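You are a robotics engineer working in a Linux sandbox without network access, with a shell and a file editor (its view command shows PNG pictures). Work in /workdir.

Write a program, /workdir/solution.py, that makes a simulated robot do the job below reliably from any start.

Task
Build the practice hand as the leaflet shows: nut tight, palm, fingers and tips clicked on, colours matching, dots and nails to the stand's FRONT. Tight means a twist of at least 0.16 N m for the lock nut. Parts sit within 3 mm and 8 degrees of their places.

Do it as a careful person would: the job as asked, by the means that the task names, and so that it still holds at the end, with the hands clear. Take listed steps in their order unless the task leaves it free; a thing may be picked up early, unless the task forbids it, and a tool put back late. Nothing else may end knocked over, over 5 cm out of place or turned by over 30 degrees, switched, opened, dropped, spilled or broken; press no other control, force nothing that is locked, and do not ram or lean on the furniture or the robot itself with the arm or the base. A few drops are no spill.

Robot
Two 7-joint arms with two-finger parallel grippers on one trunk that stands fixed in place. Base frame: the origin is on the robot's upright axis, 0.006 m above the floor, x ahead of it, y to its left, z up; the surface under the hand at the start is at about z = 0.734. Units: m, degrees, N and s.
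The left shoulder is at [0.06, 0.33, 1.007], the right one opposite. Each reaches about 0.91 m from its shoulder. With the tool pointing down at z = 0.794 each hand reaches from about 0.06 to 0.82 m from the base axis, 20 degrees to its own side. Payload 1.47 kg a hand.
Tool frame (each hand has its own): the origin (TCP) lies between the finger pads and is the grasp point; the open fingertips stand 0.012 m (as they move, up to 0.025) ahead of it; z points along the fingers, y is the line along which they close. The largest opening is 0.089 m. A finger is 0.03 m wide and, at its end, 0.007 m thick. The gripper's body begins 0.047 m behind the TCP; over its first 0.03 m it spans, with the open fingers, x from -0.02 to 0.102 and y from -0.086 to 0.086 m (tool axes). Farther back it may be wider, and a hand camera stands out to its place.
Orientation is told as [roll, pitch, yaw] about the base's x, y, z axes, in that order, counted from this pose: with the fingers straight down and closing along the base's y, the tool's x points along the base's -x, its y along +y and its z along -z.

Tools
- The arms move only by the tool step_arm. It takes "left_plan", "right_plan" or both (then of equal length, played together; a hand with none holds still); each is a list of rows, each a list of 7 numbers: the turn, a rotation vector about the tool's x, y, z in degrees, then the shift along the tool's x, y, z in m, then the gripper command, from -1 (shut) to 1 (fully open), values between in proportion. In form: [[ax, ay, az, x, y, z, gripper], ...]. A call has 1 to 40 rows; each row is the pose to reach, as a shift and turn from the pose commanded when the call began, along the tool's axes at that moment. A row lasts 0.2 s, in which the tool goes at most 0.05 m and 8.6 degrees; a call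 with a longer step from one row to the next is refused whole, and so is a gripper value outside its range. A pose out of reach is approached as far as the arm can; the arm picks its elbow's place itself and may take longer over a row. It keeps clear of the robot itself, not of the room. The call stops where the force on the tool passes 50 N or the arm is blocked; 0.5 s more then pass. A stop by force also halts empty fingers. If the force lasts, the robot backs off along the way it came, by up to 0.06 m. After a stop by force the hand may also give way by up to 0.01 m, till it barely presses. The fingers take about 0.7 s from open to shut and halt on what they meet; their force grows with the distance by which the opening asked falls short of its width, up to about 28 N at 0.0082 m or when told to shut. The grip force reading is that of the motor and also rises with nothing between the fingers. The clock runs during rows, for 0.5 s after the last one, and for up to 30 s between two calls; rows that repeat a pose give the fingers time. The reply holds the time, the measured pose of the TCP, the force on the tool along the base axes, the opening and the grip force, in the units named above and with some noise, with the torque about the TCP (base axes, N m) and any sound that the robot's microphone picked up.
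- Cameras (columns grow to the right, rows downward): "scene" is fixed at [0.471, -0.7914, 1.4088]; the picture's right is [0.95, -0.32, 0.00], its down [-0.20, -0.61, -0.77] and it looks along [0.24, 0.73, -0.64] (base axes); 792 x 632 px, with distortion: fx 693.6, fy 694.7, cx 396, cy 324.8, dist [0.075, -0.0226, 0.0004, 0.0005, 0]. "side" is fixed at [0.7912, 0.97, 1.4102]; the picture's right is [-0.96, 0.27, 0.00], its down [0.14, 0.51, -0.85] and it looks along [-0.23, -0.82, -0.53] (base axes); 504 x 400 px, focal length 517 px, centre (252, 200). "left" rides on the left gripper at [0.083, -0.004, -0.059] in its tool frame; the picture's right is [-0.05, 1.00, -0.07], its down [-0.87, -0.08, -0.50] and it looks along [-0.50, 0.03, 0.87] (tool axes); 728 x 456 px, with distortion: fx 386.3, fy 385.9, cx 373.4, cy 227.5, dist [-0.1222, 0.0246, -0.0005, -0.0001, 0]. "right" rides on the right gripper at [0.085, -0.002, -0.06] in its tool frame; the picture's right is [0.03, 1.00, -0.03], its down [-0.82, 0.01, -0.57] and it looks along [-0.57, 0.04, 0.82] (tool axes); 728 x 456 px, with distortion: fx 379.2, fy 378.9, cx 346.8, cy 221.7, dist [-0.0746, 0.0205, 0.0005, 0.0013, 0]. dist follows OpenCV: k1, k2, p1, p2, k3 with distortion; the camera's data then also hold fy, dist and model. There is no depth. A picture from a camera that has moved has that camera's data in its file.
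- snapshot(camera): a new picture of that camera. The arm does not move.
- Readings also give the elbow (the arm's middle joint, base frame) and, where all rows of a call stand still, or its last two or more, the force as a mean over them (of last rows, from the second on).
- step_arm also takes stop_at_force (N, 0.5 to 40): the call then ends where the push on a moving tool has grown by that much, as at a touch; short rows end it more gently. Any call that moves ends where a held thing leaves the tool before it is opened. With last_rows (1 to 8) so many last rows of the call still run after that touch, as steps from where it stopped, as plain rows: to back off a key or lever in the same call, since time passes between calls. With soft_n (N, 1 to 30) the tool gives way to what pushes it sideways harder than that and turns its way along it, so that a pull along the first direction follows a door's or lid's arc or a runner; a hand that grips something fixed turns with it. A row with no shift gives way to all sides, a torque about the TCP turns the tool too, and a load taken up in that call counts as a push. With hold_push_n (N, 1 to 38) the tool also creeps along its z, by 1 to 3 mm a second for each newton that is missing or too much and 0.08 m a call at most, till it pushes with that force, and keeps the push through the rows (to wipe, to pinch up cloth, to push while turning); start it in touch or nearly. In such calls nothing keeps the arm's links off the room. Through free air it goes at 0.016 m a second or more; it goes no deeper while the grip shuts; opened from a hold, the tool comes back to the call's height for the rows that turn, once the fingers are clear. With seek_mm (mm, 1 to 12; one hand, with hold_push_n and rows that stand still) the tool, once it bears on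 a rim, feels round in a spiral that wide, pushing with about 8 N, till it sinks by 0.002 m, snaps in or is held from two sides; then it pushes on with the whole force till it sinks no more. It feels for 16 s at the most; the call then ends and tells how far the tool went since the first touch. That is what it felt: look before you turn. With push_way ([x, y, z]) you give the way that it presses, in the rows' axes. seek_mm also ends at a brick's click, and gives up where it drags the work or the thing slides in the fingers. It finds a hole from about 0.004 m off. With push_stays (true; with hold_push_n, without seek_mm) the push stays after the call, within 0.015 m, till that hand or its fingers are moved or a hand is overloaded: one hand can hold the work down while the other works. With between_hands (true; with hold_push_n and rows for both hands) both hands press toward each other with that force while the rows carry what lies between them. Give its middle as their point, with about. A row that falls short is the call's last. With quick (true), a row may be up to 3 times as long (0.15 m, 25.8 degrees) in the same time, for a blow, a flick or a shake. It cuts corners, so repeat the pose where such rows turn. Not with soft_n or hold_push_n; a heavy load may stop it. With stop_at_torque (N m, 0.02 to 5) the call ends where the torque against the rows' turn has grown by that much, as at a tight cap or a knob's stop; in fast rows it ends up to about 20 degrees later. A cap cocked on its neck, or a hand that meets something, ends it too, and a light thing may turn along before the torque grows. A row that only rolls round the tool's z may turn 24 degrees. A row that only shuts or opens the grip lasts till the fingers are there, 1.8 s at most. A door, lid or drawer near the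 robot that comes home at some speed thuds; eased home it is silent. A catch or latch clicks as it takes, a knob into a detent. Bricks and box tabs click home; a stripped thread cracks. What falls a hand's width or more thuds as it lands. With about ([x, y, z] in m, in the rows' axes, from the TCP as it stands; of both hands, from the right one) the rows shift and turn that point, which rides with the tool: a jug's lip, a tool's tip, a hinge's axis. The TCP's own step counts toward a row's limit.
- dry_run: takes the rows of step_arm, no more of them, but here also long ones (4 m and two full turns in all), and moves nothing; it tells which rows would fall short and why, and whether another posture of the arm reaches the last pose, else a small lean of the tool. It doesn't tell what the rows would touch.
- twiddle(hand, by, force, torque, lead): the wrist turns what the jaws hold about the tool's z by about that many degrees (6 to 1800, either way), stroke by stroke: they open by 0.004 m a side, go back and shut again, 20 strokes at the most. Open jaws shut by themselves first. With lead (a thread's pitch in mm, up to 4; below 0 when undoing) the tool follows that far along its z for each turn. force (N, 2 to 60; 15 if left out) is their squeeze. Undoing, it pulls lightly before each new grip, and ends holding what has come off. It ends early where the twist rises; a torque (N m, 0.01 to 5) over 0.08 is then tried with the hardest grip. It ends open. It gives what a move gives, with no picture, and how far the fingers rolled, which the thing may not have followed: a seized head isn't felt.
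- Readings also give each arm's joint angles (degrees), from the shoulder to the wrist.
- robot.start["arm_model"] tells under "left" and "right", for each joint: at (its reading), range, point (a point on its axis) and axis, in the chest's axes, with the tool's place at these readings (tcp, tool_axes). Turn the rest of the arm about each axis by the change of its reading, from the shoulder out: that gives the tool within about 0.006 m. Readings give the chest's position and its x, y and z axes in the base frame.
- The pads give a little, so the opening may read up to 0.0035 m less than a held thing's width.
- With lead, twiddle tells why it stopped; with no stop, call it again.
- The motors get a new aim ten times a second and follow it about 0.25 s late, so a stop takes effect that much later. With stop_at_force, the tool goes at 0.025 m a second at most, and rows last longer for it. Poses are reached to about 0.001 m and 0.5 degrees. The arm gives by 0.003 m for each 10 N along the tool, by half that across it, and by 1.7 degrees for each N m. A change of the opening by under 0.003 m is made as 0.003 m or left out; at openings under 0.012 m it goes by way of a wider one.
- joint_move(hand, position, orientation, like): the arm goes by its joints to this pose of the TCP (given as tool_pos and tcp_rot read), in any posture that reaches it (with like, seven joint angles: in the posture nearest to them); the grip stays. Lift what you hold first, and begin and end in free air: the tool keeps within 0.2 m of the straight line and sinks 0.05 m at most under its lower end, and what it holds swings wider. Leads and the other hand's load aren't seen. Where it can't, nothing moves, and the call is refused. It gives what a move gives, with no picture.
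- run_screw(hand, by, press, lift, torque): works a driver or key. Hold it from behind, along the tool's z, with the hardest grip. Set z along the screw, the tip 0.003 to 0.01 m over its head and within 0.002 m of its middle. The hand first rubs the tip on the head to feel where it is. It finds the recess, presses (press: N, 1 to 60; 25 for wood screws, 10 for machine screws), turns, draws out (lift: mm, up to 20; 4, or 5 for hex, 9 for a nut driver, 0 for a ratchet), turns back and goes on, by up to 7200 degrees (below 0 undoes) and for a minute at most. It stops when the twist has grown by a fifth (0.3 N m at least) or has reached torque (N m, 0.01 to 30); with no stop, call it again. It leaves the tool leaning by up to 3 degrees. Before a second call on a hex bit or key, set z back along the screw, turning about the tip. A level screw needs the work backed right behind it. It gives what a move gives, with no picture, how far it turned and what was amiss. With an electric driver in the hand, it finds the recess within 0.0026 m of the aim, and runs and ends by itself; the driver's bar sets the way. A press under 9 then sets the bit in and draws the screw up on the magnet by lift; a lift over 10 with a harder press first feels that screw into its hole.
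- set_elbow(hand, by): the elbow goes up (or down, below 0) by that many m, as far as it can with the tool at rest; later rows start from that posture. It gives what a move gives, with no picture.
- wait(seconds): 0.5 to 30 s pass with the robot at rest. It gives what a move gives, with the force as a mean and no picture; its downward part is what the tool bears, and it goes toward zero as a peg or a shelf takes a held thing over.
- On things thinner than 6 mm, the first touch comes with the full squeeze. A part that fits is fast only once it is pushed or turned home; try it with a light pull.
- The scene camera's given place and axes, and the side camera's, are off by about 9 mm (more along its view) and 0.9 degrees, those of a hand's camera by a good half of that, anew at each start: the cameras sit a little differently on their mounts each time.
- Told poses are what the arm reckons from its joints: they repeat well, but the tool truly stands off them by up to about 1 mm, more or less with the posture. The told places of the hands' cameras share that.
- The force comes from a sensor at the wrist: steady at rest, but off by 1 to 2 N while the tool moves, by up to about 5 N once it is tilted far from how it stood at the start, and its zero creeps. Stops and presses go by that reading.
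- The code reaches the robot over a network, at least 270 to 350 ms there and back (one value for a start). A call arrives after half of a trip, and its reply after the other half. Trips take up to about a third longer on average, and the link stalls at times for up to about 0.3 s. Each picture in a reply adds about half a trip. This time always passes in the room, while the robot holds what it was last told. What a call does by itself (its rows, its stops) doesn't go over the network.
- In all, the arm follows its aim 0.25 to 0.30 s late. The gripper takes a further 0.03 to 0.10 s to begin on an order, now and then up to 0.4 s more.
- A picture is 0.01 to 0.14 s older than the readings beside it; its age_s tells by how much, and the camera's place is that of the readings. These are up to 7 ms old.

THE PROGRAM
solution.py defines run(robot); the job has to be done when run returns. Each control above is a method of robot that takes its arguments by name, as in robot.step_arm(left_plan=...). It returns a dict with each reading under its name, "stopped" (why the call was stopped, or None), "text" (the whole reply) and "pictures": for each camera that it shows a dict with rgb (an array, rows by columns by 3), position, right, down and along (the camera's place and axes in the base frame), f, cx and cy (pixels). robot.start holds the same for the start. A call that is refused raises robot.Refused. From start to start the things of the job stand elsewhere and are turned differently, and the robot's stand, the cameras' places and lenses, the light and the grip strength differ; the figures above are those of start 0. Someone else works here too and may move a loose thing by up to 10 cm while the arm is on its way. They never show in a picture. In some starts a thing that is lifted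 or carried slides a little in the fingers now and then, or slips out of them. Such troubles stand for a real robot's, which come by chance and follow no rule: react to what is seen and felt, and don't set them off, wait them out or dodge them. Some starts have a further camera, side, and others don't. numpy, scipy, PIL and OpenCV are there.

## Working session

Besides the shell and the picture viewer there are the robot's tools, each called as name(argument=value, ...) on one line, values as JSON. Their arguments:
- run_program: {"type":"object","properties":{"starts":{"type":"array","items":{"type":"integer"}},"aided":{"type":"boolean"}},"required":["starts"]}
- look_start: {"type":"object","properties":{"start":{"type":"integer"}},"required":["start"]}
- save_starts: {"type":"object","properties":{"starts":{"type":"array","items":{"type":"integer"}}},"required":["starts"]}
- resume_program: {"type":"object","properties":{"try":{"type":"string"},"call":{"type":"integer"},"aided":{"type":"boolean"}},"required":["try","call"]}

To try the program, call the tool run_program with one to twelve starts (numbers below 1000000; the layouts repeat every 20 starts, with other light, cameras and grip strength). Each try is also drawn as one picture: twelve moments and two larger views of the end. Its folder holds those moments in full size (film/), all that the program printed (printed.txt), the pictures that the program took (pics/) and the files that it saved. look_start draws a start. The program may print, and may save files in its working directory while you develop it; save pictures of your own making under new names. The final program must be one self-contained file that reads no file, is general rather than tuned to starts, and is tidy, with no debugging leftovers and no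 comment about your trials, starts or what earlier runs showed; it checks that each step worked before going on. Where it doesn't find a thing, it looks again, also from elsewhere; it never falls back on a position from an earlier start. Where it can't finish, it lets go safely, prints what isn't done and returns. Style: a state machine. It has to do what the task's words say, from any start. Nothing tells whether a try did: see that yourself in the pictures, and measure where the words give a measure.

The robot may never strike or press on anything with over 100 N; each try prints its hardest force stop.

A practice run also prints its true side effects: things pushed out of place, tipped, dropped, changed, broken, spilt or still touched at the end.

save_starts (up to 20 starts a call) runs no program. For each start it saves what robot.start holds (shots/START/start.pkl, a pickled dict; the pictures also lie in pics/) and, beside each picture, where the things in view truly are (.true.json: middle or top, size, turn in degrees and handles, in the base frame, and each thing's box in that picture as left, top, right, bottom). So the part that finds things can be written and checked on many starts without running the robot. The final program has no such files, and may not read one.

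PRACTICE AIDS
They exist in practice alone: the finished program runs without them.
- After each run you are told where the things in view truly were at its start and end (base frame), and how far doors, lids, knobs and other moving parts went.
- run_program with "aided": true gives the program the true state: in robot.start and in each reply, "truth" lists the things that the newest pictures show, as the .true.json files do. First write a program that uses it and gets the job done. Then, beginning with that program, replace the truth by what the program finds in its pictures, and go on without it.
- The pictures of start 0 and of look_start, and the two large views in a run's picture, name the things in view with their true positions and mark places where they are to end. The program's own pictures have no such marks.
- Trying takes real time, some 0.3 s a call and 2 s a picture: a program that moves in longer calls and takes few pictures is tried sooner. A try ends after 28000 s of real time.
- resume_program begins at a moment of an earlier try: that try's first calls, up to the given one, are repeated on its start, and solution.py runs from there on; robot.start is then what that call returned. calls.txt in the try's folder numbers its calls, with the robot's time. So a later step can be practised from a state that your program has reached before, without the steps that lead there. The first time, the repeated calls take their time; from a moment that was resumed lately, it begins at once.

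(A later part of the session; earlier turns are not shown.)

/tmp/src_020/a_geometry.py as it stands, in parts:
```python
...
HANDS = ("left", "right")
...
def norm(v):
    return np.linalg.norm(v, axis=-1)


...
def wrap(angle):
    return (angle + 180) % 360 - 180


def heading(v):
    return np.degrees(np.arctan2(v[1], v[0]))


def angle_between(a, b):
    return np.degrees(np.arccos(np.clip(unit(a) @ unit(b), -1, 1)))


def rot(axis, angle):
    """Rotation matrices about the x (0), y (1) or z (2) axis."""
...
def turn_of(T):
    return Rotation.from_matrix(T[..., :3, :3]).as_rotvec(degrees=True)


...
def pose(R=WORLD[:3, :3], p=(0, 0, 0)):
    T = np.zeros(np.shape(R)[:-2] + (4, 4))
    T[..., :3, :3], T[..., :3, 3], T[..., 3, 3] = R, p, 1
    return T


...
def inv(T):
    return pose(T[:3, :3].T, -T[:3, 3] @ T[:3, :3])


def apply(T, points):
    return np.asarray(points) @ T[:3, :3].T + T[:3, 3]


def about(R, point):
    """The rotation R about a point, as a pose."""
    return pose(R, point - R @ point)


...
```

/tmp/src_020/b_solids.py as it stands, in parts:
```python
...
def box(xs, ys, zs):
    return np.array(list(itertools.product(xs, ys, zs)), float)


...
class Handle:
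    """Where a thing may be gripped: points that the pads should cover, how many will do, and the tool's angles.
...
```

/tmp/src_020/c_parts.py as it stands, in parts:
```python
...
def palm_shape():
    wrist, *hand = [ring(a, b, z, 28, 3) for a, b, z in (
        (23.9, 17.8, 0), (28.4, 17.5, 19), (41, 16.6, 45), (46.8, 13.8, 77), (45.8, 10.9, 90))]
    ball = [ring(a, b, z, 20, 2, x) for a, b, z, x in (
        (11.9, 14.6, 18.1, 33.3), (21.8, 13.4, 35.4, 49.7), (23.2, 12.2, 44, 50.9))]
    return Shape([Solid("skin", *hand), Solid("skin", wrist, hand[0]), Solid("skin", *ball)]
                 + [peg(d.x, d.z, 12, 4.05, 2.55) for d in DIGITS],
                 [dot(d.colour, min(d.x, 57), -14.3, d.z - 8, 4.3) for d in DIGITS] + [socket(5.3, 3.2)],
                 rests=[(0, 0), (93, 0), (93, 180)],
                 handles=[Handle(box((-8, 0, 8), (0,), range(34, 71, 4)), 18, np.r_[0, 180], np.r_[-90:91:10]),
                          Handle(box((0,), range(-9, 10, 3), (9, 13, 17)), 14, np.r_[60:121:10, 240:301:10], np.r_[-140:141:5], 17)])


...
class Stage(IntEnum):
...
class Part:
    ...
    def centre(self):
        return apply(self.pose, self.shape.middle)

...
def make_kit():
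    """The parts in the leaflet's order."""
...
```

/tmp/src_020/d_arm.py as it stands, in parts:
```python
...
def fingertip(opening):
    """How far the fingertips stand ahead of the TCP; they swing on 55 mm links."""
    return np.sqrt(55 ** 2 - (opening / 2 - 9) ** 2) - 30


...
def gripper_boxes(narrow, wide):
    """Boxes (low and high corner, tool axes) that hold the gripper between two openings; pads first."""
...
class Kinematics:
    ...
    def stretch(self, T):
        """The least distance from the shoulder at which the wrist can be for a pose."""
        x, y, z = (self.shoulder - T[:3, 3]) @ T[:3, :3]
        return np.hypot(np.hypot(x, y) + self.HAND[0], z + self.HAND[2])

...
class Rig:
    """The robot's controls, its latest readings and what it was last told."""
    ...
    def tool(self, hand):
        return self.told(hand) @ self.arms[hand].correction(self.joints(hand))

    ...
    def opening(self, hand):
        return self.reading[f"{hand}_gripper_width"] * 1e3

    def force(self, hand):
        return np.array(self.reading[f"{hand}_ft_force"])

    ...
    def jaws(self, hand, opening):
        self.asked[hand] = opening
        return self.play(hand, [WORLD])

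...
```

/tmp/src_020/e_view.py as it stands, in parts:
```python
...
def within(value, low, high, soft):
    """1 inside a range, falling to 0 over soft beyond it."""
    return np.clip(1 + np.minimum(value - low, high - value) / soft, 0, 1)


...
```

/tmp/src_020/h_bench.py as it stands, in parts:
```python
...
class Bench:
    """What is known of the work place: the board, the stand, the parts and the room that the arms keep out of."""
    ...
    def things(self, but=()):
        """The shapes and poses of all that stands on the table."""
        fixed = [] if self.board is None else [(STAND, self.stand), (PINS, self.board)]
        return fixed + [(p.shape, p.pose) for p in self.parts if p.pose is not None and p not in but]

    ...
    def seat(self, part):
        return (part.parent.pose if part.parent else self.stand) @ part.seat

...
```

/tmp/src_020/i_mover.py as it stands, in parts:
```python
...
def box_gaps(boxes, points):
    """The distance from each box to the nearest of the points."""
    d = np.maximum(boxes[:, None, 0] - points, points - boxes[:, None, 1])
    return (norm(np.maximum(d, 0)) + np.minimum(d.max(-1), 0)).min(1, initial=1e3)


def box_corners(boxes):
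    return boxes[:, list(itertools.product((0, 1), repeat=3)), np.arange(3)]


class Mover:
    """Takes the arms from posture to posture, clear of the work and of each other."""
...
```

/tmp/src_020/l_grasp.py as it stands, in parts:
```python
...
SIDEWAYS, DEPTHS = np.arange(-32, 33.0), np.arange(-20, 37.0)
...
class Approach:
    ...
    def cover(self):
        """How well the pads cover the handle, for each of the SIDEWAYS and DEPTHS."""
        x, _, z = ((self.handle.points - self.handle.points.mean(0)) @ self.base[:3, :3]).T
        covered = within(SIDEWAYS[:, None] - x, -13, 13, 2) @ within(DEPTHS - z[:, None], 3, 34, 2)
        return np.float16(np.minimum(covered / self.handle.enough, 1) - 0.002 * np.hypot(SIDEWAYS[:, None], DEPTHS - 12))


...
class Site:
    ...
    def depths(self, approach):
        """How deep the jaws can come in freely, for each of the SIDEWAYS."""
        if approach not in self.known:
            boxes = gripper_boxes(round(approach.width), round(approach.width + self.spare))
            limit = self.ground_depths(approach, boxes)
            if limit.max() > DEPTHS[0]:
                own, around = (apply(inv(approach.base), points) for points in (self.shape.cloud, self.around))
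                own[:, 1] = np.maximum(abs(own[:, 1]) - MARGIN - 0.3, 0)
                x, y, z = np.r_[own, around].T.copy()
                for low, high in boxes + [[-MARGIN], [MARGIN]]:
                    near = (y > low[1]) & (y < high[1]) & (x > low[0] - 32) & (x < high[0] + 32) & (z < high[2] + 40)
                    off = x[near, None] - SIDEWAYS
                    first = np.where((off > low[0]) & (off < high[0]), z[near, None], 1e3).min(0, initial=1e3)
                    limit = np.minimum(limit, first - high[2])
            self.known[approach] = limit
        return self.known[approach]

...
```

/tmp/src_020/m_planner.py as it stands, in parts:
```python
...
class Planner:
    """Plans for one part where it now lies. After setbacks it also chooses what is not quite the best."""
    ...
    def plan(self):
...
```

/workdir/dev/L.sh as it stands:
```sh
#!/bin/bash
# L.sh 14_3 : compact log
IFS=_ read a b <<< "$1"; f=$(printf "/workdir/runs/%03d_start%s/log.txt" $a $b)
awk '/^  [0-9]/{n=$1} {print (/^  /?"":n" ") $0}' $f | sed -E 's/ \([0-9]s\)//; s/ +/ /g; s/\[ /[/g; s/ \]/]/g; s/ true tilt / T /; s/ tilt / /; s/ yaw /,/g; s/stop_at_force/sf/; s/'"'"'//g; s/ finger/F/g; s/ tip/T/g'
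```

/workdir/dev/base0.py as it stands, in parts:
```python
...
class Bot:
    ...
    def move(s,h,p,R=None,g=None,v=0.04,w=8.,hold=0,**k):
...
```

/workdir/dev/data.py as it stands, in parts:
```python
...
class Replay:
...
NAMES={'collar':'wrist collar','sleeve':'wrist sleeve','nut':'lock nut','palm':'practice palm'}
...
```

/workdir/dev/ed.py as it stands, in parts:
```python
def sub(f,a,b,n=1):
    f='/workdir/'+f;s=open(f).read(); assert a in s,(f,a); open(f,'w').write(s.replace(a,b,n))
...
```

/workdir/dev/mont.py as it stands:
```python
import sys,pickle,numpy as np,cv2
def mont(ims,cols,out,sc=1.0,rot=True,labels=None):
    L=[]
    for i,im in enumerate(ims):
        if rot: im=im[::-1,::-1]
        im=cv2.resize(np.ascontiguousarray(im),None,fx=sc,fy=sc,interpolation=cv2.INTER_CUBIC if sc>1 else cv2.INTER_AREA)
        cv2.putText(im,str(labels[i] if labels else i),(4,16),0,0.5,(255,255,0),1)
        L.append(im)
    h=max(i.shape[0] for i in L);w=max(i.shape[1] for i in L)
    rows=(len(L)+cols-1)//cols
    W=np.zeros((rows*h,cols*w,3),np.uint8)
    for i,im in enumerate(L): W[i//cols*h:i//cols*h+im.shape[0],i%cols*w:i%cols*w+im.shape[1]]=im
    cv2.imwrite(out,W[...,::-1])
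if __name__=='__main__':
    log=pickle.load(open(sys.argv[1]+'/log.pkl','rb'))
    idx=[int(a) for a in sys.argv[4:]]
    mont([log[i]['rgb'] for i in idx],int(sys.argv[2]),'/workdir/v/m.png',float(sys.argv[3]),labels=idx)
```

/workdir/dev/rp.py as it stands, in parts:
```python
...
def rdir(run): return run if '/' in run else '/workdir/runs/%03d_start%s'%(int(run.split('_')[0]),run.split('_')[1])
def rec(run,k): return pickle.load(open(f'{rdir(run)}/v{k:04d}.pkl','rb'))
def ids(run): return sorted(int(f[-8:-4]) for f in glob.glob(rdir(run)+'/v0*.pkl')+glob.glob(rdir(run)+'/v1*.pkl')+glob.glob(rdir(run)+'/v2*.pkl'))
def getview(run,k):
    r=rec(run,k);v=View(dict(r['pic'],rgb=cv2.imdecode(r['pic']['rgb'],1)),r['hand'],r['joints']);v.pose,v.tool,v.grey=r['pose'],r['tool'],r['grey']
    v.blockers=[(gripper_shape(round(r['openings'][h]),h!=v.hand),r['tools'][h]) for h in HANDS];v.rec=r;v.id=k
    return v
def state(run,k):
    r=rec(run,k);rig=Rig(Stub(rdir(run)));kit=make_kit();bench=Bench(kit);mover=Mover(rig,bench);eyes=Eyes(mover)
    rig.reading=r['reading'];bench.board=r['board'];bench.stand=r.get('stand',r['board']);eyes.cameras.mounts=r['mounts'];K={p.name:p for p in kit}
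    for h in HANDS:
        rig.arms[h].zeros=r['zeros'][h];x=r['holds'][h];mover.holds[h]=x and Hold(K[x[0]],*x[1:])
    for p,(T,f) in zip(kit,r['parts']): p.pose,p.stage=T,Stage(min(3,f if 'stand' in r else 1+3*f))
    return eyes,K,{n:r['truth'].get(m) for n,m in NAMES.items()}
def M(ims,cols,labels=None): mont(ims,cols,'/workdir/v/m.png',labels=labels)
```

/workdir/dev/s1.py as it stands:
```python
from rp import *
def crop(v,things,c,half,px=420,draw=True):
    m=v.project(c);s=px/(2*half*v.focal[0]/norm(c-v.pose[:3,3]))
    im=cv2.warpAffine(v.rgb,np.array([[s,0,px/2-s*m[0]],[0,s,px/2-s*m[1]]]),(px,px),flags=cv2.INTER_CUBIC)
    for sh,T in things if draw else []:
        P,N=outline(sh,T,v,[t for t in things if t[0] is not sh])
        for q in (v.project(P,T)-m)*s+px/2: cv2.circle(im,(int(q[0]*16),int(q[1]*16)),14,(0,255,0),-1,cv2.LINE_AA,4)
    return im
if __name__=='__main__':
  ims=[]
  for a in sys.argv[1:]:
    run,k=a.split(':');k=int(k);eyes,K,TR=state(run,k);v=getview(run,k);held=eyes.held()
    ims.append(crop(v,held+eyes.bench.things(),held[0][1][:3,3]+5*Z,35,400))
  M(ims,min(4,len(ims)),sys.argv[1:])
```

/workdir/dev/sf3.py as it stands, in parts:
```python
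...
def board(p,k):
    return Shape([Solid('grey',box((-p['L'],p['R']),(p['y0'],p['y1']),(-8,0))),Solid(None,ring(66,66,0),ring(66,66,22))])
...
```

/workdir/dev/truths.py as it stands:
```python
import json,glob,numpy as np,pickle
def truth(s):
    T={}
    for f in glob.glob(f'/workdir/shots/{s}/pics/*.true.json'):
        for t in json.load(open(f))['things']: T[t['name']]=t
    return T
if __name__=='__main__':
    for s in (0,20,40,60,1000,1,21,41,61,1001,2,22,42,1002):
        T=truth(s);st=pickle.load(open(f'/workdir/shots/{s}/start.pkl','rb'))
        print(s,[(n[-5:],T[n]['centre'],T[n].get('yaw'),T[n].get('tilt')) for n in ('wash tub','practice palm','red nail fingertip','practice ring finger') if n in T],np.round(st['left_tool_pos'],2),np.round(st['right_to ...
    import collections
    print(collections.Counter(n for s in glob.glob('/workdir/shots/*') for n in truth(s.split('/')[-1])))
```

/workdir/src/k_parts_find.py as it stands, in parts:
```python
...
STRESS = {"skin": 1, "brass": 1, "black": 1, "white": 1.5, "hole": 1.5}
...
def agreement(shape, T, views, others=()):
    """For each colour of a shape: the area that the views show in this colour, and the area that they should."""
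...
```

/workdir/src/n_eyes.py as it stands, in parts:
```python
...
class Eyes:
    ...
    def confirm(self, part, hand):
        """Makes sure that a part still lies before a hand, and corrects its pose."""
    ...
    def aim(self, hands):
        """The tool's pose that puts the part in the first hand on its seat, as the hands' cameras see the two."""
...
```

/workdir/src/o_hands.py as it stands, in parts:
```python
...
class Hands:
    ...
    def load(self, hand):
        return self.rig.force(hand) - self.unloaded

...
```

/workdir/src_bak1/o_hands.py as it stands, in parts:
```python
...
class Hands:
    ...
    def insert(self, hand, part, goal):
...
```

```bash
cd /workdir/dev; cat > g1.py <<'EOF'
from s1 import *
def calls(run):
    f=open(rdir(run)+'/calls.pkl','rb');o={}
    while True:
        try: c=pickle.load(f);o[c[0]]=c
        except EOFError: return o
if __name__=='__main__':
  run=sys.argv[1];C=calls(run);ims=[]
  for k in map(int,sys.argv[3:]):
    eyes,K,TR=state(run,k);p=K[sys.argv[2]];v=getview(run,k);h=v.hand;rig=eyes.rig
    eyes.snap=lambda h:v;T0=p.pose;eyes.confirm(p,h);print('confirm moved',(p.pose-T0)[:3,3])
    rig.reading=C[k+1][3];T=rig.tool(h);w=round(rig.opening(h));print(len(C[k+1][2][h+'_plan']),'rows',C[k+1][3]['text'][:400])
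    L=apply(inv(T)@p.pose,p.shape.cloud);print(k,'gaps',box_gaps(gripper_boxes(w,w),L).round(1),'stretch',rig.arms[h].stretch(T),'low',apply(T,box_corners(gripper_boxes(w,w))[:2])[...,2].min(1)-eyes.bench.board[2,3],'\n',(inv(p.pose)@T).round(2))
    ims+=[crop(v,[(p.shape,p.pose)],apply(p.pose,15*Z),70,440)]
  M(ims,3)
EOF
timeout 100 python g1.py 16_7 palm 87 125 186
```

```text
confirm moved [-0.23 -0.36  0.41]
10 rows time_s: 163.8
left_tool_pos: [0.4607, 0.3958, 1.0971]
left_tcp_rot: [-0.2, 31.1, 179.9]
left_ft_force: [0.1, 0.2, 0.7]
left_torque: [-0.05, 0.07, -0.02]
left_gripper_width: 0.0889
left_grip_force: 0.1
left_joint angles: [-9.8, -37.4, -1.7, 140.3, 6.6, 46.6, -14.7]
left_elbow: [-0.0738, 0.308, 1.2719]
right_tool_pos: [0.8288, -0.1788, 0.7995]
right_tcp_rot: [-26.9, 1.0, 139.1]
right_ft_force: [-0.1
87 gaps [  3.   10.4  10.2  21.8  24.3  43.6  34.8  50.5  55.8  65.4  46.6  80.8  84.1 107.6  92.6] stretch 624.7094944509776 low [11.81 45.19] 
 [[-0.    0.94 -0.35 10.21]
 [-0.   -0.35 -0.94 28.59]
 [-1.   -0.    0.   -0.89]
 [ 0.    0.    0.    1.  ]]
confirm moved [-0.26 -0.57  0.37]
10 rows time_s: 224.8
left_tool_pos: [0.4607, 0.3958, 1.0971]
left_tcp_rot: [-0.2, 31.1, 179.9]
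left_ft_force: [0.2, 0.2, 0.6]
left_torque: [-0.04, 0.07, -0.03]
left_gripper_width: 0.0889
left_grip_force: 0.1
left_joint angles: [-9.8, -37.4, -1.7, 140.3, 6.6, 46.6, -14.7]
left_elbow: [-0.075, 0.3081, 1.2721]
right_tool_pos: [0.827, -0.1735, 0.796]
right_tcp_rot: [-26.8, 0.6, 136.9]
right_ft_force: [0.3, -
125 gaps [  2.2   7.8   9.2  18.8  20.7  40.   31.4  47.1  52.3  61.8  43.   77.3  80.6 103.9  89.5] stretch 622.3517049964086 low [ 8.45 41.71] 
 [[-0.    0.94 -0.34  9.25]
 [ 0.   -0.34 -0.94 25.08]
 [-1.   -0.    0.    0.04]
 [ 0.    0.    0.    1.  ]]
confirm moved [-0.5   0.15  0.39]
10 rows time_s: 324.9
left_tool_pos: [0.4607, 0.3958, 1.0971]
left_tcp_rot: [-0.2, 31.1, 179.9]
left_ft_force: [-0.2, 0.7, 0.1]
left_torque: [-0.11, -0.02, -0.06]
left_gripper_width: 0.0889
left_grip_force: 0.2
left_joint angles: [-9.8, -37.4, -1.7, 140.3, 6.6, 46.6, -14.7]
left_elbow: [-0.074, 0.308, 1.2719]
right_tool_pos: [0.7948, -0.2915, 0.7981]
right_tcp_rot: [12.3, -5.8, -72.3]
right_ft_force: [-0.
186 gaps [  6.6   3.2  17.6  10.4  38.   27.   45.3  36.5  61.7  58.4  50.5  86.4  92.9 100.6  62.5] stretch 604.7637621066765 low [33.49 17.42] 
 [[ 0.   -0.99 -0.17  4.94]
 [ 0.01  0.17 -0.99 25.76]
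 [ 1.    0.    0.01 -1.16]
 [ 0.    0.    0.    1.  ]]
```

View /workdir/v/m.png

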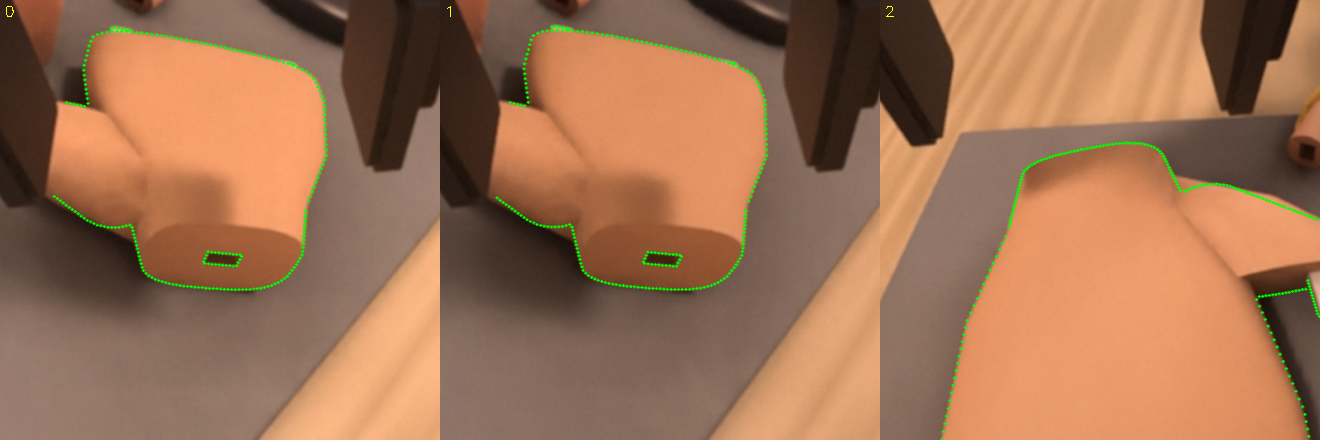

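```bash
cd /workdir/dev; cat p1.py; timeout 100 python - <<'EOF'
from data import *
for n in range(20):
    t=truth(n).get('practice palm'); print(n,t and (t['centre'],t['yaw'],t['tilt']),end=' | ')
EOF
for r in 16_6 16_16 16_7; do echo; echo == $r; ./L.sh $r | sed -n '/inspect/,/put_on/p' | grep -E "inspect|plan|sight|!!|hand_over|touch" | cut -c1-190 | tail -14; done
```

```text
from data import *
def desc(m,T):
    G=m.grasp.pose;W=T@G
    return f"{m.hand[0]} m{m.grasp.merit:.2f} th{angle_between(G[:3,2],-Z)*np.sign(G[2,0]+1e-9):.0f} ph{wrap(heading(G[:3,1])-90):.0f} c{m.cost:.1f} e{np.degrees(np.arccos(-(m.goal.pose@G)[2,2])):.0f}"
for run in RUNS:
    n=int(run.split('start')[1])
    if len(sys.argv)>1 and str(n) not in sys.argv[1:]: continue
    kit=make_kit();rig=Rig(Replay(n));bench=Bench(kit);bench.board=pickle.load(open(f'cal{n}.pkl','rb'))[2];bench.stand=bench.board;mover=Mover(rig,bench)
    rig.reading=dict(rig.reading)
    for h in HANDS: rig.reading[h+'_joint angles']=mover.homes[h]
    for p,T in zip(kit,pickle.load(open(f'found{n}.pkl','rb'))): p.pose=T
    print('==',n,bench.board[:3,3].round())
    for p in kit:
        s=''
        if p.pose is not None:
          s=f'{p.name} {p.centre[:2].round()} t{angle_between(p.pose[:3,2],Z):.0f}:'
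          for k in range(4):
            t=time.time()
            try: plan=Planner(mover,p).plan()
            except Trouble as e: s+=' FAIL';break
            s+=f' [{desc(plan.move,p.pose)} {time.time()-t:.0f}s]'
            if plan.takeover: s+=' HO '+desc(plan.takeover,p.pose)
            if plan.seats or plan.takeover: break
            p.pose=plan.move.goal.pose
          print(s,flush=True)
        p.pose=bench.seat(p);p.stage=Stage.CHECKED
0 ([0.743, -0.163, 0.793], -94.0, 0) | 1 ([0.726, -0.055, 0.773], 26.0, 95) | 2 ([0.75, 0.026, 0.798], -85.0, 0) | 3 ([0.765, -0.107, 0.793], -86.0, 0) | 4 ([0.704, -0.14, 0.772], -27.0, 96) | 5 ([0.766, -0.038, 0.802], -85.0, 0) | 6 ([0.741, -0.081, 0.756], 51.0, 95) | 7 ([0.79, -0.147, 0.769], -131.0, 91) | 8 ([0.713, -0.032, 0.773], -12.0, 95) | 9 ([0.773, -0.011, 0.8], -102.0, 0) | 10 ([0.766, -0.149, 0.76], 100.0, 95) | 11 ([0.745, -0.114, 0.794], -93.0, 0) | 12 ([0.73, -0.087, 0.767], 102.0, 90) | 13 ([0.75, -0.036, 0.797], -88.0, 0) | 14 ([0.763, -0.012, 0.795], -85.0, 0) | 15 ([0.739, -0.015, 0.77], -158.0, 96) | 16 ([0.804, -0.033, 0.795], -80.0, 0) | 17 ([0.737, -0.012, 0.762], 170.0, 91) | 18 ([0.763, -0.08, 0.809], -83.0, 0) | 19 ([0.754, -0.04, 0.773], 72.0, 95) | 
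== 16_6
186 inspect thumbF [783.5 301.9 751.6] 89.1,4.0 | err [-0.5 0.9 0.6] T 89,5.0
186 plan thumbF: left merit 0.18 th90 ph100 w20.9 cost 12.8 to [612.3 220.6 741.6] seats=False 
198 sight_held q0.52 [783.1 302.1 791.5] 89.5,4.6 | err [0.1 1.1 0.5] T 89,5.0 inhand [-35.1 0. 19.2]
206 sight_held q0.54 [612.3 221. 801.3] 0.4,90.9 | err [-0.7 1. 0.3] T 0,94.0 inhand [-34.9 0.1 19.4]
 208 t366 step_ l [593.7 217.2 777.] F [1. -0.6 0.6] Tz0.12 w20.9 {sf: 2.5} {stopped: row 10: touch}
227 inspect thumbF [613.3 221.1 761.] 0.2,92.6 | err [0.3 1.1 -0.] T 0,94.0
227 plan thumbF: left merit 0.75 th30 ph-180 w19.5 cost 3.0 to [725.9 22.9 877.8] seats=True 
237 sight_held q0.38 [614. 220.6 801.9] 0.4,91.9 | err [1. 0.6 0.9] T 0,94.0 inhand [-21.2 0.4 30.1]
312 inspect thumbT [694.6 -343.7 742.5] 98.6,93.6 | err [0.6 0.3 0.5] T 99,95.0
312 plan thumbT: right merit 0.63 th-90 ph130 w20.1 cost 0.1 to [725.7 22.6 907.8] seats=True 
322 sight_held q0.52 [694.2 -343.2 782.7] 99.8,93.6 | err [0.2 -0.2 0.7] T 100,91.0 inhand [18.4 -0.2 20.8]
367 inspect ringF [746. 352.8 770.6] 0.1,-169.9 | err [0. 1.8 0.6] T 0,-169.0
367 plan ringF: left merit 0.95 th30 ph-80 w17.6 cost -1.9 to [723.7 95.6 923.8] seats=True 
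378 sight_held q0.78 [745.8 352.3 811.3] 0.3,-169.2 | err [-0.2 1.3 1.3] T 0,-169.0 inhand [-14.6 0.4 43.]

== 16_16
173 plan thumbF: left merit 0.12 th55 ph100 w20.9 cost 3.7 to [661. 246.1 744.1] seats=False 
185 sight_held q0.55 [579.7 343.7 786.7] 88.7,67.1 | err [0.7 0.7 0.7] T 89,67.0 inhand [-8.7 -0.2 35.8]
191 sight_held q0.81 [661.2 246. 803.3] 0.3,12.5 | err [0.2 1. 0.3] T 0,13.0 inhand [-9.2 -0.2 35.7]
 193 t345 step_ l [651.2 267.4 771.9] F [0.4 -0.1 0.1] Tz0.00 w20.8 {sf: 2.5} {stopped: row 10: touch}
207 inspect thumbF [661. 245.1 763.6] 0.3,14.5 | err [1. 1.1 0.6] T 0,13.0
207 plan thumbF: left merit 1.01 th25 ph-180 w19.5 cost 0.5 to [730.7 76.2 880.3] seats=True 
217 sight_held q0.22 [660.9 245.4 804.3] 0.1,12.0 | err [0.9 1.4 1.3] T 0,13.0 inhand [-18.3 -0.3 31.6]
261 inspect thumbT [728.2 -179.9 752.8] 87.1,9.0 | err [0.2 0.1 -0.2] T 87,8.0
261 plan thumbT: right merit 0.22 th-30 ph-90 w19.3 cost 6.5 to [632.8 4.7 744.1] seats=False 
273 sight_held q0.54 [728.2 -179.9 793.6] 87.3,7.8 | err [0.2 -0.9 0.6] T 87,8.0 inhand [0.6 0. 36.8]
278 sight_held q0.26 [633.6 3.2 800.8] 0.2,32.0 | err [-0.4 0.2 -0.2] T 0,31.0 inhand [0.2 -0.1 36.7]
297 inspect thumbT [633.8 5.9 760.3] 0.2,29.1 | err [0.8 0.9 0.3] T 0,30.0
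297 plan thumbT: left merit 0.68 th40 ph-170 w18.9 cost -0.0 to [730.9 76.3 910.3] seats=True 
309 sight_held q0.55 [633.1 6.2 801.1] 2.8,29.3 | err [0.1 1.2 0.1] T 1,32.0 inhand [-18.2 0.1 28.]

== 16_7
 107 t194 step_ r [827.5 -178.4 798.3] F [-0.3 0.3 -0.4] Tz-0.03 w66.8 {sf: 5.0} {stopped: row 10: touch}
109 !! pick [palm] n109: the jaws missed the palm
119 inspect palm [790.3 -141. 770.] 90.2,-133.2 | err [1.3 -0. 1.] T 90,-133.0
119 plan palm: right merit -0.07 th-90 ph-110 w55.2 cost 4.9 to [803.1 -292.8 770.9] seats=False 
130 !! pick [palm] n130: the palm slipped out of the jaws
151 inspect palm [790.5 -129.6 771.] 88.8,-139.6 | err [1.5 0.4 1.] T 89,-140.0
151 plan palm: right merit 0.01 th-80 ph-100 w55.5 cost 6.2 to [803.1 -292.8 770.9] seats=False 
162 sight_held q0.83 [789.7 -127.6 811.3] 89.3,-139.4 | err [-0.3 -1.6 0.3] T 88,-141.0 inhand [-6.6 -0.3 19.4]
166 sight_held q0.88 [773.5 -248.4 811.3] 93.1,-160.0 | err [-0.5 -1.4 0.3] T 92,-162.0 inhand [-6.6 -0.2 19.5]
 168 t294 step_ r [798.8 -296.8 791.5] F [0.3 -0.1 -0.1] Tz0.00 w54.2 {sf: 2.5} {stopped: row 10: touch}
180 inspect palm [774. -247.9 766.5] 95.9,-162.1 | err [1. 0.1 0.5] T 96,-162.0
180 plan palm: right merit 0.23 th90 ph80 w55.5 cost 0.4 to [802.4 -292.1 1772.3] seats=False left merit 1.17 th-70 ph0 w35.6 cost 0.0 to [723.2 47.9 844.1]
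 187 t325 step_ r [795.5 -292.3 798.2] F [-0.2 0. -0.2] Tz0.00 w67.5 {sf: 5.0} {stopped: row 10: touch}
189 !! pick [palm] n189: the jaws missed the palm
```

```bash
cd /workdir/dev; cat > g2.py <<'EOF'
from g1 import *
import re
for run in sys.argv[1:]:
    if not os.path.exists(rdir(run)+'/calls.pkl'): continue
    L=open(rdir(run)+'/log.txt').read().split('\n');C=calls(run)
    for i,l in enumerate(L):
        if l.startswith('confirm') and ' palm ' in l:
            k=int(L[i-1].split()[0])
            eyes,K,TR=state(run,k);p=K['palm'];v=getview(run,k);h=v.hand;rig=eyes.rig
            if p.pose[2,2]>0.9 or k+4 not in C: continue
            eyes.snap=lambda h:v;eyes.confirm(p,h);s=f'{run} {k}'
            for j in (1,2,3,4):
                rig.reading=C[k+j][3];G=inv(p.pose)@rig.tool(h);w=rig.opening(h)
                c=apply(G,box_corners(gripper_boxes(round(w),round(w)))[:2]);c=c[c[...,0].mean(1).argmax()]
                inner=c[np.argsort(abs(apply(inv(G),c)[:,1]))[:4]];inner=inner[np.argsort(-apply(inv(G),inner)[:,2])[:2]];top=inner[inner[:,2].argmax()]
                if j==1: s+=f" th{angle_between(G[:3,2],-Z):.0f} ph{wrap(heading(G[:3,1])-90):.0f}"
                st=C[k+j][3]['stopped']
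                if j==2 or st and j==1: s+=f' corner {top.round(1)}'
                if j>2: s+=f" w{w:.1f}"
                if st: s+=' STOP';break
            if k+5 in ids(run) and not st:
                r=rec(run,[x for x in ids(run) if x>k+5][0]);G2=inv(r['holds'][h][1]) if r['holds'][h] else None
                if G2 is not None: s+=f' moved {(G2-G)[:3,3].round(1)} turn {turn_of(G2@inv(G)).round()} F {(rig.force(h)-np.array(C[k+2][3][h+"_ft_force"])).round(1)}'
            print(s)
EOF
timeout 300 python g2.py 14_4 15_1 15_6 15_7 15_8 15_10 15_12 16_6 16_7 16_8
```

```text
14_4 364 th90 ph-80 corner [36.5 -0.8 14.2] w55.2 w55.2 moved [  2.  -40.1   1.7] turn [ 0.  1. -5.] F [-2.1 -1.3 -4.5]
15_1 86 th95 ph-90 corner [ 33.  -10.   15.4] w53.4 w53.4 moved [ -3.9 -40.7   1.1] turn [-0.  0. -3.] F [ 0.  0. -2.]
15_12 86 th95 ph90 corner [34.3 -2.6 15.3] STOP
16_6 86 th105 ph80 corner [33.4 -6.4 14.6] w54.7 w54.7 moved [ -1.4 -38.3   2.8] turn [ 4. -1.  3.] F [ 0.3  0.1 -1.4]
16_6 116 th95 ph100 corner [35.3 -2.7 15.4] w55.3 w55.3 moved [ -1.5 -39.1   3.2] turn [4. 3. 4.] F [ 0.1 -0.6 -2.2]
16_7 87 th90 ph-110 corner [35.1 -1.  15.1] STOP
16_7 106 th90 ph-110 corner [36.1 -1.7 16. ] STOP
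16_7 125 th90 ph-110 corner [33.2 -8.2 15.8] w52.2 w0.0 STOP
16_7 157 th80 ph-100 corner [32.1 -8.  11.8] w54.2 w54.2 moved [  7.5 -39.4  -2.5] turn [ 0. -0. -3.] F [-0.4  0.3 -1.7]
16_7 186 th90 ph80 corner [35.3  1.4 14.9] STOP
16_8 86 th90 ph-80 corner [34.5  4.3 14.6] w54.7 w54.7 moved [ -3.  -40.5   1.6] turn [ 1.  1. -5.] F [-0.7 -2.1 -3.9]
```

```bash
cd /workdir; sed -n 60,150p src/b_solids.py
```

```text
        return points, self.hull.equations[face, :3]


class Mark:
    """A flat patch on a body (dot, hole, face), seen where the view is steep enough."""

    def __init__(self, colour, corners, normal, steep=0.35):
        self.colour, self.corners, self.normal, self.steep = colour, corners, normal, steep
        self.middle = corners.mean(0)


@dataclass
class Handle:
    """Where a thing may be gripped: points that the pads should cover, how many will do, and the tool's angles.

    Only what lies below top comes between the jaws.
    """
    points: np.ndarray
    enough: int
    rolls: np.ndarray
    tilts: np.ndarray
    top: float = np.inf


class Shape:
    """A thing made of solids and marks. Its z runs up from its foot and its front is -y.

    rests lists how it can lie, each as a tilt onto its front after a roll about its own z.
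    """

    def __init__(self, solids, marks=(), rests=((0, 0),), handles=(), keyed=True):
        self.solids, self.marks = list(solids), list(marks)
        self.rests, self.handles, self.keyed = rests, handles, keyed
        self.corners = np.vstack([s.corners for s in self.solids])
        self.middle = midway(self.corners)
        self.radius = norm(self.corners - self.middle).max()
        self.height = self.corners[:, 2].max()

    @cached_property
    def cloud(self):
        return np.vstack([self.corners] + [s.surface(3.5)[0] for s in self.solids])

    @cached_property
    def sketch(self):
        return self.cloud[np.unique((self.cloud / 8).round(), axis=0, return_index=True)[1]]

    @cached_property
    def spots(self):
        """Surface samples by colour: points, normals scaled by area, and from which BEARINGS each is seen."""
        samples = {}
        for solid in self.solids:
            spacing = np.sqrt(solid.hull.area / 90) + 0.6
            points, normals = solid.surface(spacing)
            bare = np.ones(len(points), bool)
            for mark in self.marks:
                if mark.colour != solid.colour:
                    bare &= norm(points - mark.middle) > norm(mark.corners - mark.middle).mean() + 0.8
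            samples.setdefault(solid.colour, []).append(np.c_[points, normals * spacing ** 2][bare])
        for mark in self.marks:
            if all(mark.colour != solid.colour for solid in self.solids):
                points = np.r_[[mark.middle], mark.middle + 0.55 * (mark.corners - mark.middle)]
                area = 2.8 * norm(mark.corners - mark.middle).mean() ** 2 / len(points)
                samples.setdefault(mark.colour, []).append(np.c_[points, np.tile(mark.normal * area, (len(points), 1))])
        spots = {}
        for colour, rows in samples.items():
            points, normals = np.hsplit(np.vstack(rows), 2)
            raised = points + unit(normals) * (1.0 if colour != "hole" else 9.0)
            hidden = [np.any([s.crossed(raised, 1e3 * way, 0) for s in self.solids], 0) for way in BEARINGS]
            spots[colour] = points, normals, ~np.array(hidden)
        return spots

    def below(self, height):
        return self.cloud if height > self.height else self.cloud[self.cloud[:, 2] <= height]

    def distance(self, points, within=30.0):
        """The least distance of the points from the shape, if it is under within."""
        least = within
        for solid in self.solids:
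            near = points[norm(points - solid.middle) < solid.radius + least]
            if len(near):
                least = min(least, solid.distance(near).min())
        return least


def joined(things):
    """One shape made of several, each given with its pose."""
    return Shape([Solid(s.colour, apply(T, s.corners)) for shape, T in things for s in shape.solids],
                 [Mark(m.colour, apply(T, m.corners), T[:3, :3] @ m.normal, m.steep)
                  for shape, T in things for m in shape.marks if shape.keyed and m.colour != "hole"])
```

```bash
cd /workdir; python - <<'EOF'
import sys; sys.path.insert(0,'/workdir/dev')
from ed import *
sub('src/b_solids.py','''    Only what lies below top comes between the jaws.
''','''    Only what lies below top comes between the jaws, and they keep clear of the points of the fence.
''')
sub('src/b_solids.py','''    top: float = np.inf
''','''    top: float = np.inf
    fence: tuple = ()
''')
sub('src/c_parts.py','''Handle(box((0,), range(-9, 10, 3), (9, 13, 17)), 14, np.r_[60:121:10, 240:301:10], np.r_[-140:141:5], 17)])''',
'''Handle(box((0,), (0,), range(2, 13)), 9, np.r_[70:111:5, 250:291:5], np.r_[-140:141:5], 13,
                                 tuple(box(range(27, 50, 3), range(-9, 10, 3), (14,))))])''')
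sub('src/l_grasp.py','''                own, around = (apply(inv(approach.base), points) for points in (self.shape.cloud, self.around))
''','''                own, around = (apply(inv(approach.base), points)
                               for points in (np.vstack([self.shape.cloud, *approach.handle.fence]), self.around))
''')
EOF
cd dev; cat > p2.py <<'EOF'
from data import *
def desc(m):
    G=m.grasp.pose
    return f"{m.hand[0]} m{m.grasp.merit:.2f} th{angle_between(G[:3,2],-Z)*np.sign(G[2,0]+1e-9):.0f} ph{wrap(heading(G[:3,1])-90):.0f} c{m.cost:.0f}"
def scene(n):
    kit=make_kit();rig=Rig(Replay(n));bench=Bench(kit);bench.board=pickle.load(open(f'cal{n}.pkl','rb'))[2];bench.stand=bench.board;mover=Mover(rig,bench)
    rig.reading=dict(rig.reading)
    for h in HANDS: rig.reading[h+'_joint angles']=mover.homes[h]
    for p,T in zip(kit,pickle.load(open(f'found{n}.pkl','rb'))): p.pose=T
    return kit,bench,mover
def plans(mover,p):
    s=f'{p.name} {p.centre[:2].round()} t{angle_between(p.pose[:3,2],Z):.0f} y{heading(p.pose[:3,2]):.0f}:'
    for k in range(4):
        t=time.time()
        try: plan=Planner(mover,p).plan()
        except Trouble as e: s+=' FAIL';break
        s+=f' [{desc(plan.move)} {time.time()-t:.0f}s {"HO" if plan.takeover else "seat" if plan.seats else "up" if plan.move.goal.pose[2,2]>.9 else "lie"}]'
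        if plan.seats or plan.takeover: break
        p.pose=plan.move.goal.pose
    return s
if __name__=='__main__':
  for n in map(int,sys.argv[1:]):
    for turn_ in (0,90,180,270):
        kit,bench,mover=scene(n);p=kit[3]
        for q in kit[:3]: q.pose=bench.seat(q);q.stage=Stage.CHECKED
        p.pose=about(rot(2,turn_),p.centre)@p.pose
        print(n,turn_,plans(mover,p),flush=True)
EOF
ls found*.pkl | tr '\n' ' '; (timeout 500 python p2.py 21 4 26 7 > /tmp/p_a.txt 2>&1 &); timeout 500 python p2.py 8 10 12 17; sleep 10; cat /tmp/p_a.txt
```

```text
found10.pkl found11.pkl found12.pkl found14.pkl found17.pkl found2.pkl found20.pkl found21.pkl found26.pkl found3.pkl found4.pkl found5.pkl found7.pkl found8.pkl found9.pkl 8 0 palm [713. -33.] t94 y-102: [r m0.60 th-85 ph-75 c-3 10s HO]
8 90 palm [713. -33.] t94 y-12: [r m0.75 th100 ph90 c-4 7s HO]
8 180 palm [713. -33.] t94 y78: [r m0.65 th-120 ph-90 c-3 7s HO]
8 270 palm [713. -33.] t94 y168: [l m0.40 th-60 ph-75 c-1 9s HO]
10 0 palm [ 767. -150.] t95 y11: [r m0.75 th100 ph90 c-3 7s HO]
10 90 palm [ 767. -150.] t95 y101: [r m0.46 th-90 ph-110 c-1 7s HO]
10 180 palm [ 767. -150.] t95 y-169: [r m0.51 th-70 ph-75 c-0 8s HO]
10 270 palm [ 767. -150.] t95 y-79: [r m0.69 th-90 ph-80 c-3 8s HO]
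12 0 palm [731. -87.] t90 y12: [r m0.77 th100 ph90 c-3 7s HO]
12 90 palm [731. -87.] t90 y102: [r m0.51 th-95 ph-105 c-2 8s HO]
12 180 palm [731. -87.] t90 y-168: [r m0.53 th-70 ph-75 c-1 9s HO]
12 270 palm [731. -87.] t90 y-78: [r m0.63 th-85 ph-75 c-3 9s HO]
17 0 palm [738. -13.] t91 y80: [r m0.64 th-105 ph-95 c-3 8s HO]
17 90 palm [738. -13.] t91 y170: [l m0.39 th-60 ph-70 c3 9s HO]
17 180 palm [738. -13.] t91 y-100: [r m0.61 th-75 ph-70 c-1 8s HO]
17 270 palm [738. -13.] t91 y-10: [r m0.67 th115 ph95 c-3 7s HO]
21 0 palm [726. -55.] t94 y-64: [l m0.59 th-120 ph-95 c-2 9s HO]
21 90 palm [726. -55.] t94 y26: [r m0.62 th120 ph90 c-2 7s HO]
21 180 palm [726. -55.] t94 y116: [r m0.48 th-95 ph-110 c0 6s HO]
21 270 palm [726. -55.] t94 y-154: [l m0.43 th-70 ph-75 c-1 9s HO]
4 0 palm [ 704. -140.] t96 y-117: [r m0.73 th-90 ph-80 c-4 10s HO]
4 90 palm [ 704. -140.] t96 y-27: [r m0.82 th90 ph95 c-4 8s HO]
4 180 palm [ 704. -140.] t96 y63: [r m0.66 th115 ph95 c-3 8s HO]
4 270 palm [ 704. -140.] t96 y153: [r m0.66 th-85 ph-95 c-3 11s HO]
26 0 palm [741. -81.] t95 y-39: [r m0.71 th-90 ph-80 c-3 7s HO]
26 90 palm [741. -81.] t95 y51: [r m0.67 th120 ph90 c-3 7s HO]
26 180 palm [741. -81.] t95 y141: [r m0.44 th-90 ph-110 c-0 6s HO]
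26 270 palm [741. -81.] t95 y-129: [r m0.52 th-75 ph-75 c-2 8s HO]
7 0 palm [ 791. -146.] t90 y139: [r m0.36 th-85 ph-105 c2 3s HO]
7 90 palm [ 791. -146.] t90 y-131: [r m0.61 th-75 ph-70 c0 6s HO]
7 180 palm [ 791. -146.] t90 y-41: [r m0.67 th-115 ph-85 c-2 7s HO]
7 270 palm [ 791. -146.] t90 y49: [r m0.67 th115 ph95 c-3 7s HO]
```

```bash
cd /workdir; python - <<'EOF'
import sys; sys.path.insert(0,'/workdir/dev')
from ed import *
sub('src/b_solids.py','''    Only what lies below top comes between the jaws, and they keep clear of the points of the fence.
''','''    The fingertips pass the points by bite. Only what lies below top comes between the jaws, and they keep off the fence.
''')
sub('src/b_solids.py','''    top: float = np.inf
''','''    bite: float = 3
    top: float = np.inf
''')
sub('src/c_parts.py','''np.r_[-140:141:5], 13,
                                 tuple(''','''np.r_[-140:141:5],
                                 bite=7.5, top=13, fence=tuple(''')
sub('src/l_grasp.py','within(DEPTHS - z[:, None], 3, 34, 2)','within(DEPTHS - z[:, None], self.handle.bite, 34, 2)')
sub('dev/p2.py',''' c{m.cost:.0f}"''',''' c{m.cost:.0f} d{fingertip(m.grasp.width)-apply(inv(G),8*Z)[2]:.0f}"''')
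EOF
cd dev; (timeout 500 python p2.py 21 4 26 7 > /tmp/p_a.txt 2>&1 &); timeout 500 python p2.py 8 10 12 17; sleep 10; cat /tmp/p_a.txt
```

```text
8 0 palm [713. -33.] t94 y-102: [r m0.54 th-80 ph-80 c-3 d8 8s HO]
8 90 palm [713. -33.] t94 y-12: [r m0.77 th90 ph95 c-4 d11 7s HO]
8 180 palm [713. -33.] t94 y78: [r m0.60 th105 ph85 c-2 d10 7s HO]
8 270 palm [713. -33.] t94 y168: [l m0.35 th-60 ph-80 c-0 d10 7s HO]
10 0 palm [ 767. -150.] t95 y11: [r m0.75 th100 ph90 c-3 d8 6s HO]
10 90 palm [ 767. -150.] t95 y101: [r m0.54 th-95 ph-105 c-1 d9 7s HO]
10 180 palm [ 767. -150.] t95 y-169: [r m0.43 th-70 ph-85 c-0 d10 6s HO]
10 270 palm [ 767. -150.] t95 y-79: [r m0.69 th-90 ph-80 c-3 d8 8s HO]
12 0 palm [731. -87.] t90 y12: [r m0.80 th90 ph95 c-3 d11 7s HO]
12 90 palm [731. -87.] t90 y102: [r m0.60 th-90 ph-100 c-2 d9 5s HO]
12 180 palm [731. -87.] t90 y-168: [r m0.46 th-70 ph-85 c-1 d10 7s HO]
12 270 palm [731. -87.] t90 y-78: [r m0.60 th-85 ph-80 c-3 d9 8s HO]
17 0 palm [738. -13.] t91 y80: [r m0.73 th100 ph90 c-2 d8 7s HO]
17 90 palm [738. -13.] t91 y170: [l m0.39 th-60 ph-70 c3 d10 8s HO]
17 180 palm [738. -13.] t91 y-100: [r m0.49 th-70 ph-70 c-1 d9 8s HO]
17 270 palm [738. -13.] t91 y-10: [r m0.60 th105 ph95 c-2 d8 6s HO]
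21 0 palm [726. -55.] t94 y-64: [r m0.75 th90 ph95 c-2 d11 8s HO]
21 90 palm [726. -55.] t94 y26: [r m0.73 th100 ph90 c-1 d8 6s HO]
21 180 palm [726. -55.] t94 y116: [r m0.48 th-95 ph-110 c0 d9 6s HO]
21 270 palm [726. -55.] t94 y-154: [r m0.41 th-70 ph-85 c1 d10 7s HO]
4 0 palm [ 704. -140.] t96 y-117: [r m0.73 th-90 ph-80 c-4 d11 9s HO]
4 90 palm [ 704. -140.] t96 y-27: [r m0.82 th90 ph95 c-4 d11 7s HO]
4 180 palm [ 704. -140.] t96 y63: [r m0.75 th-100 ph-90 c-3 d8 8s HO]
4 270 palm [ 704. -140.] t96 y153: [r m0.66 th-85 ph-95 c-3 d11 9s HO]
26 0 palm [741. -81.] t95 y-39: [r m0.77 th-100 ph-90 c-3 d8 6s HO]
26 90 palm [741. -81.] t95 y51: [r m0.77 th100 ph90 c-2 d8 6s HO]
26 180 palm [741. -81.] t95 y141: [r m0.40 th-85 ph-105 c0 d8 5s HO]
26 270 palm [741. -81.] t95 y-129: [r m0.57 th-75 ph-85 c-2 d10 7s HO]
7 0 palm [ 791. -146.] t90 y139: [r m0.17 th-70 ph-95 c5 d11 1s lie] [r m0.54 th-75 ph-90 c-0 d10 5s HO]
7 90 palm [ 791. -146.] t90 y-131: [r m0.49 th-70 ph-70 c1 d9 5s HO]
7 180 palm [ 791. -146.] t90 y-41: [r m0.59 th-90 ph-70 c-2 d8 5s HO]
7 270 palm [ 791. -146.] t90 y49: [r m0.73 th100 ph90 c-3 d8 6s HO]
```

```bash
cd /workdir/dev; cat > a1.py <<'EOF'
from s1 import *
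for run in sys.argv[1:]:
    L=open(rdir(run)+'/log.txt').read().split('\n');snaps=[];out=[]
    for i,l in enumerate(L):
        if l.startswith('  ') and 'snap' in l: snaps.append(int(l.split()[0]))
        if l.startswith('put_on'): na=0
        if l.startswith('aim') and l.split()[2]=='2':
            na+=1
            if na!=2: continue
            ks=snaps[-2:];eyes,K,TR=state(run,ks[-1]);V={v.hand:v for v in [getview(run,k) for k in ks]};eyes.snap=V.get;hs=list(V)
            eyes.aim(hs);hold=eyes.mover.holds[hs[0]];T=V[hs[0]].pose@inv(eyes.cameras.mounts[hs[0]])@hold.pose
            if not hold.part.shape.keyed: continue
            ag=agreement(hold.part.shape,T,list(V.values()),eyes.bench.things());s,d=sum(v for k,v in ag.items() if k not in STRESS)
            out.append(f"{hold.part.name.replace(' finger','F').replace(' tip','T')} {s:.0f}/{d:.0f}")
    print(run,*out,sep=' | ')
EOF
timeout 300 python a1.py 16_2 16_3 16_5 16_6 16_8 16_13 16_16 14_4 14_5 14_14 14_3 2>&1 | tail -12
cat > w1.py <<'EOF'
from rp import *
# when did things move (by truth)?
for run in sys.argv[1:]:
    last={};k0=0
    for k in ids(run):
        r=rec(run,k)
        for n,t in r['truth'].items():
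            c=np.array(t['centre'])*1e3
            if n in last and norm(c-last[n][0])>2.5 and ('stand' in n or 'board' in n or n not in NAMES.values() or norm(c-last[n][0])<110 and abs(c[2]-last[n][0][2])<12) and 'towel' not in n: print(run,last[n][1],k,n,(c-last[n][0]).round())
            if n not in last or norm(c-last[n][0])>2.5: last[n]=c,k0
            last[n]=last[n][0],k
EOF
timeout 100 python w1.py 16_6 16_16 | grep -E "sleeve|stand|board"
```

```text
16_2 | palm 0/395
16_3 | palm 436/436 | thumbF 13/13 | thumbT 92/160 | ringF 87/87 | ringT 924/1134
16_5 | palm 354/355 | thumbF 0/0 | thumbT 51/327
16_6 | palm 596/596 | thumbF 78/78 | thumbT 543/1754 | ringF 102/102
16_8 | palm 631/631 | thumbF 0/0 | thumbT 292/442 | ringF 124/124 | ringT 2362/2471
16_13 | palm 348/348 | thumbF 28/29 | thumbT 4/140 | ringF 72/72 | ringT 162/353
16_16 | palm 374/374 | thumbF 0/0 | thumbT 87/99
14_4 | palm 426/426 | thumbF 252/271 | thumbF 0/0 | indexF 94/94 | middleF 83/109 | ringF 95/95 | littleF 36/36 | thumbT 19/141 | thumbT 73/164 | thumbT 41/525 | thumbT 28/197
14_5 | palm 298/298 | thumbF 34/34
14_14 | palm 312/312 | thumbF 0/0 | indexF 73/73 | middleF 76/76 | ringF 25/25 | littleF 46/46 | thumbT 312/571 | thumbT 4/67 | thumbT 150/156
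14_3 | palm 280/280 | thumbF 0/0 | indexF 82/82 | middleF 88/88 | ringF 88/88 | littleF 74/74 | thumbT 106/124 | thumbT 79/115 | thumbT 108/120
16_6 75 80 wrist sleeve [ -9. -30.   0.]
16_16 96 100 wrist sleeve [-6.  0.  0.]
16_16 96 100 practice hand stand [-6. -1.  0.]
16_16 96 100 practice hand board [-7. -2.  0.]
```

```bash
cd /workdir/dev; ./L.sh 16_16 | awk '$1>=84 && $1<=106' | cut -c1-170; ./L.sh 16_6 | awk '$1>=74 && $1<=80' | cut -c1-170
```

```text
 84 t152 joint r [636.4 -285.7 1052.1] F [-0.5 -0.1 -1.] Tz0.02 w88.8 
 85 t154 joint r [460.1 -395.9 1096.7] F [-0.2 0.3 -0.8] Tz-0.01 w88.8 
 86 t155 step_ l [460.1 396.6 1097.3] F [0.2 0.2 -0.4] Tz-0.01 w88.8 
 87 t157 joint l [609.7 275.3 1090.6] F [0.3 0.3 0.1] Tz-0.02 w88.8 
 88 t159 joint l [716. 139.5 1013.3] F [0. 0.2 -0.5] Tz-0.01 w88.8 
 89 t161 joint l [749.2 22.2 858.1] F [0.3 0.1 -0.5] Tz-0.02 w88.8 
 91 snap left
91 confirm palm q0.81 [804.8 -31.3 794.7] 0.1,-80.0 | err [0.8 1.7 -0.3] T 0,-80.0
 92 t167 step_ l [790. -16.5 810.2] F [0. 0.2 -0.4] Tz-0.01 w88.8 {sf: 5.0} 
 93 t169 step_ l [792.1 -18.6 808.] F [0.1 0.4 -0.3] Tz-0.03 w88.8 {sf: 5.0} 
 94 t171 step_ l [796.2 -13.3 812.1] F [3.2 5.3 2.6] Tz-0.46 w33.3 
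 95 t172 step_ l [796.3 -12.9 812.2] F [2. 0.6 -1.2] Tz-0.33 w32.8 {sf: 10} {stopped: row 4: touch}
 96 snap left
96 sight_held q0.35 [809.5 -28.3 796.3] 2.0,-54.1 | err [-1.5 4.7 1.3] T 2,-55.0 inhand [-46.1 -1.1 49.7]
96 set_down left
 97 t176 joint l [782.3 -2.8 943.5] F [0.2 0.2 -1.7] Tz-0.03 w30.7 
 98 t178 joint l [750.1 18.9 852.2] F [0.2 0.1 -2.] Tz-0.02 w30.7 
 100 snap left
100 sight_held q0.72 [753.9 -5.1 835.2] 7.4,-81.4 | err [0.9 1.9 1.2] T 8,-81.0 inhand [-39.8 -1.8 59.]
 101 t183 step_ l [751.9 21.8 819.4] F [0.1 0.2 -1.7] Tz-0.01 w30.7 {sf: 5.0} 
 102 t186 step_ l [752.1 21.6 815.6] F [0.1 0. -0.5] Tz-0.02 w30.7 {sf: 2.5} {stopped: row 11: touch}
102 release palm
 103 t187 step_ l [750.8 21.5 815.6] F [0.3 0.2 -0.7] Tz-0.03 w40.8 
 104 t191 step_ l [742. 76. 879.5] F [0.2 0. -0.6] Tz-0.03 w40.8 {sf: 10} 
 105 t193 step_ l [741.3 76. 894.4] F [0.2 0.2 -0.6] Tz-0.02 w40.8 {sf: 10} 
 106 t195 joint l [685.8 188.7 997.7] F [0.2 0.2 -0.5] Tz-0.02 w40.8 
 75 snap right
 76 t143 joint r [660.5 -120.9 847.6] F [-0.2 -0.1 0.] Tz0.01 w88.7 
 77 t144 joint r [652.8 -100.3 847.5] F [0.4 -0.1 0.5] Tz0.00 w88.7 
 78 t146 joint r [643.6 -80.4 871.4] F [0. -0.2 0.3] Tz0.02 w88.7 
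 80 snap right
80 inspect palm [741.3 -80.2 756.4] 95.0,50.9 | err [0.3 0.8 0.4] T 95,51.0
80 plan palm: right merit 0.09 th105 ph80 w55.5 cost 4.9 to [699.1 -130.6 760.5] seats=False 
80 pick palm
```

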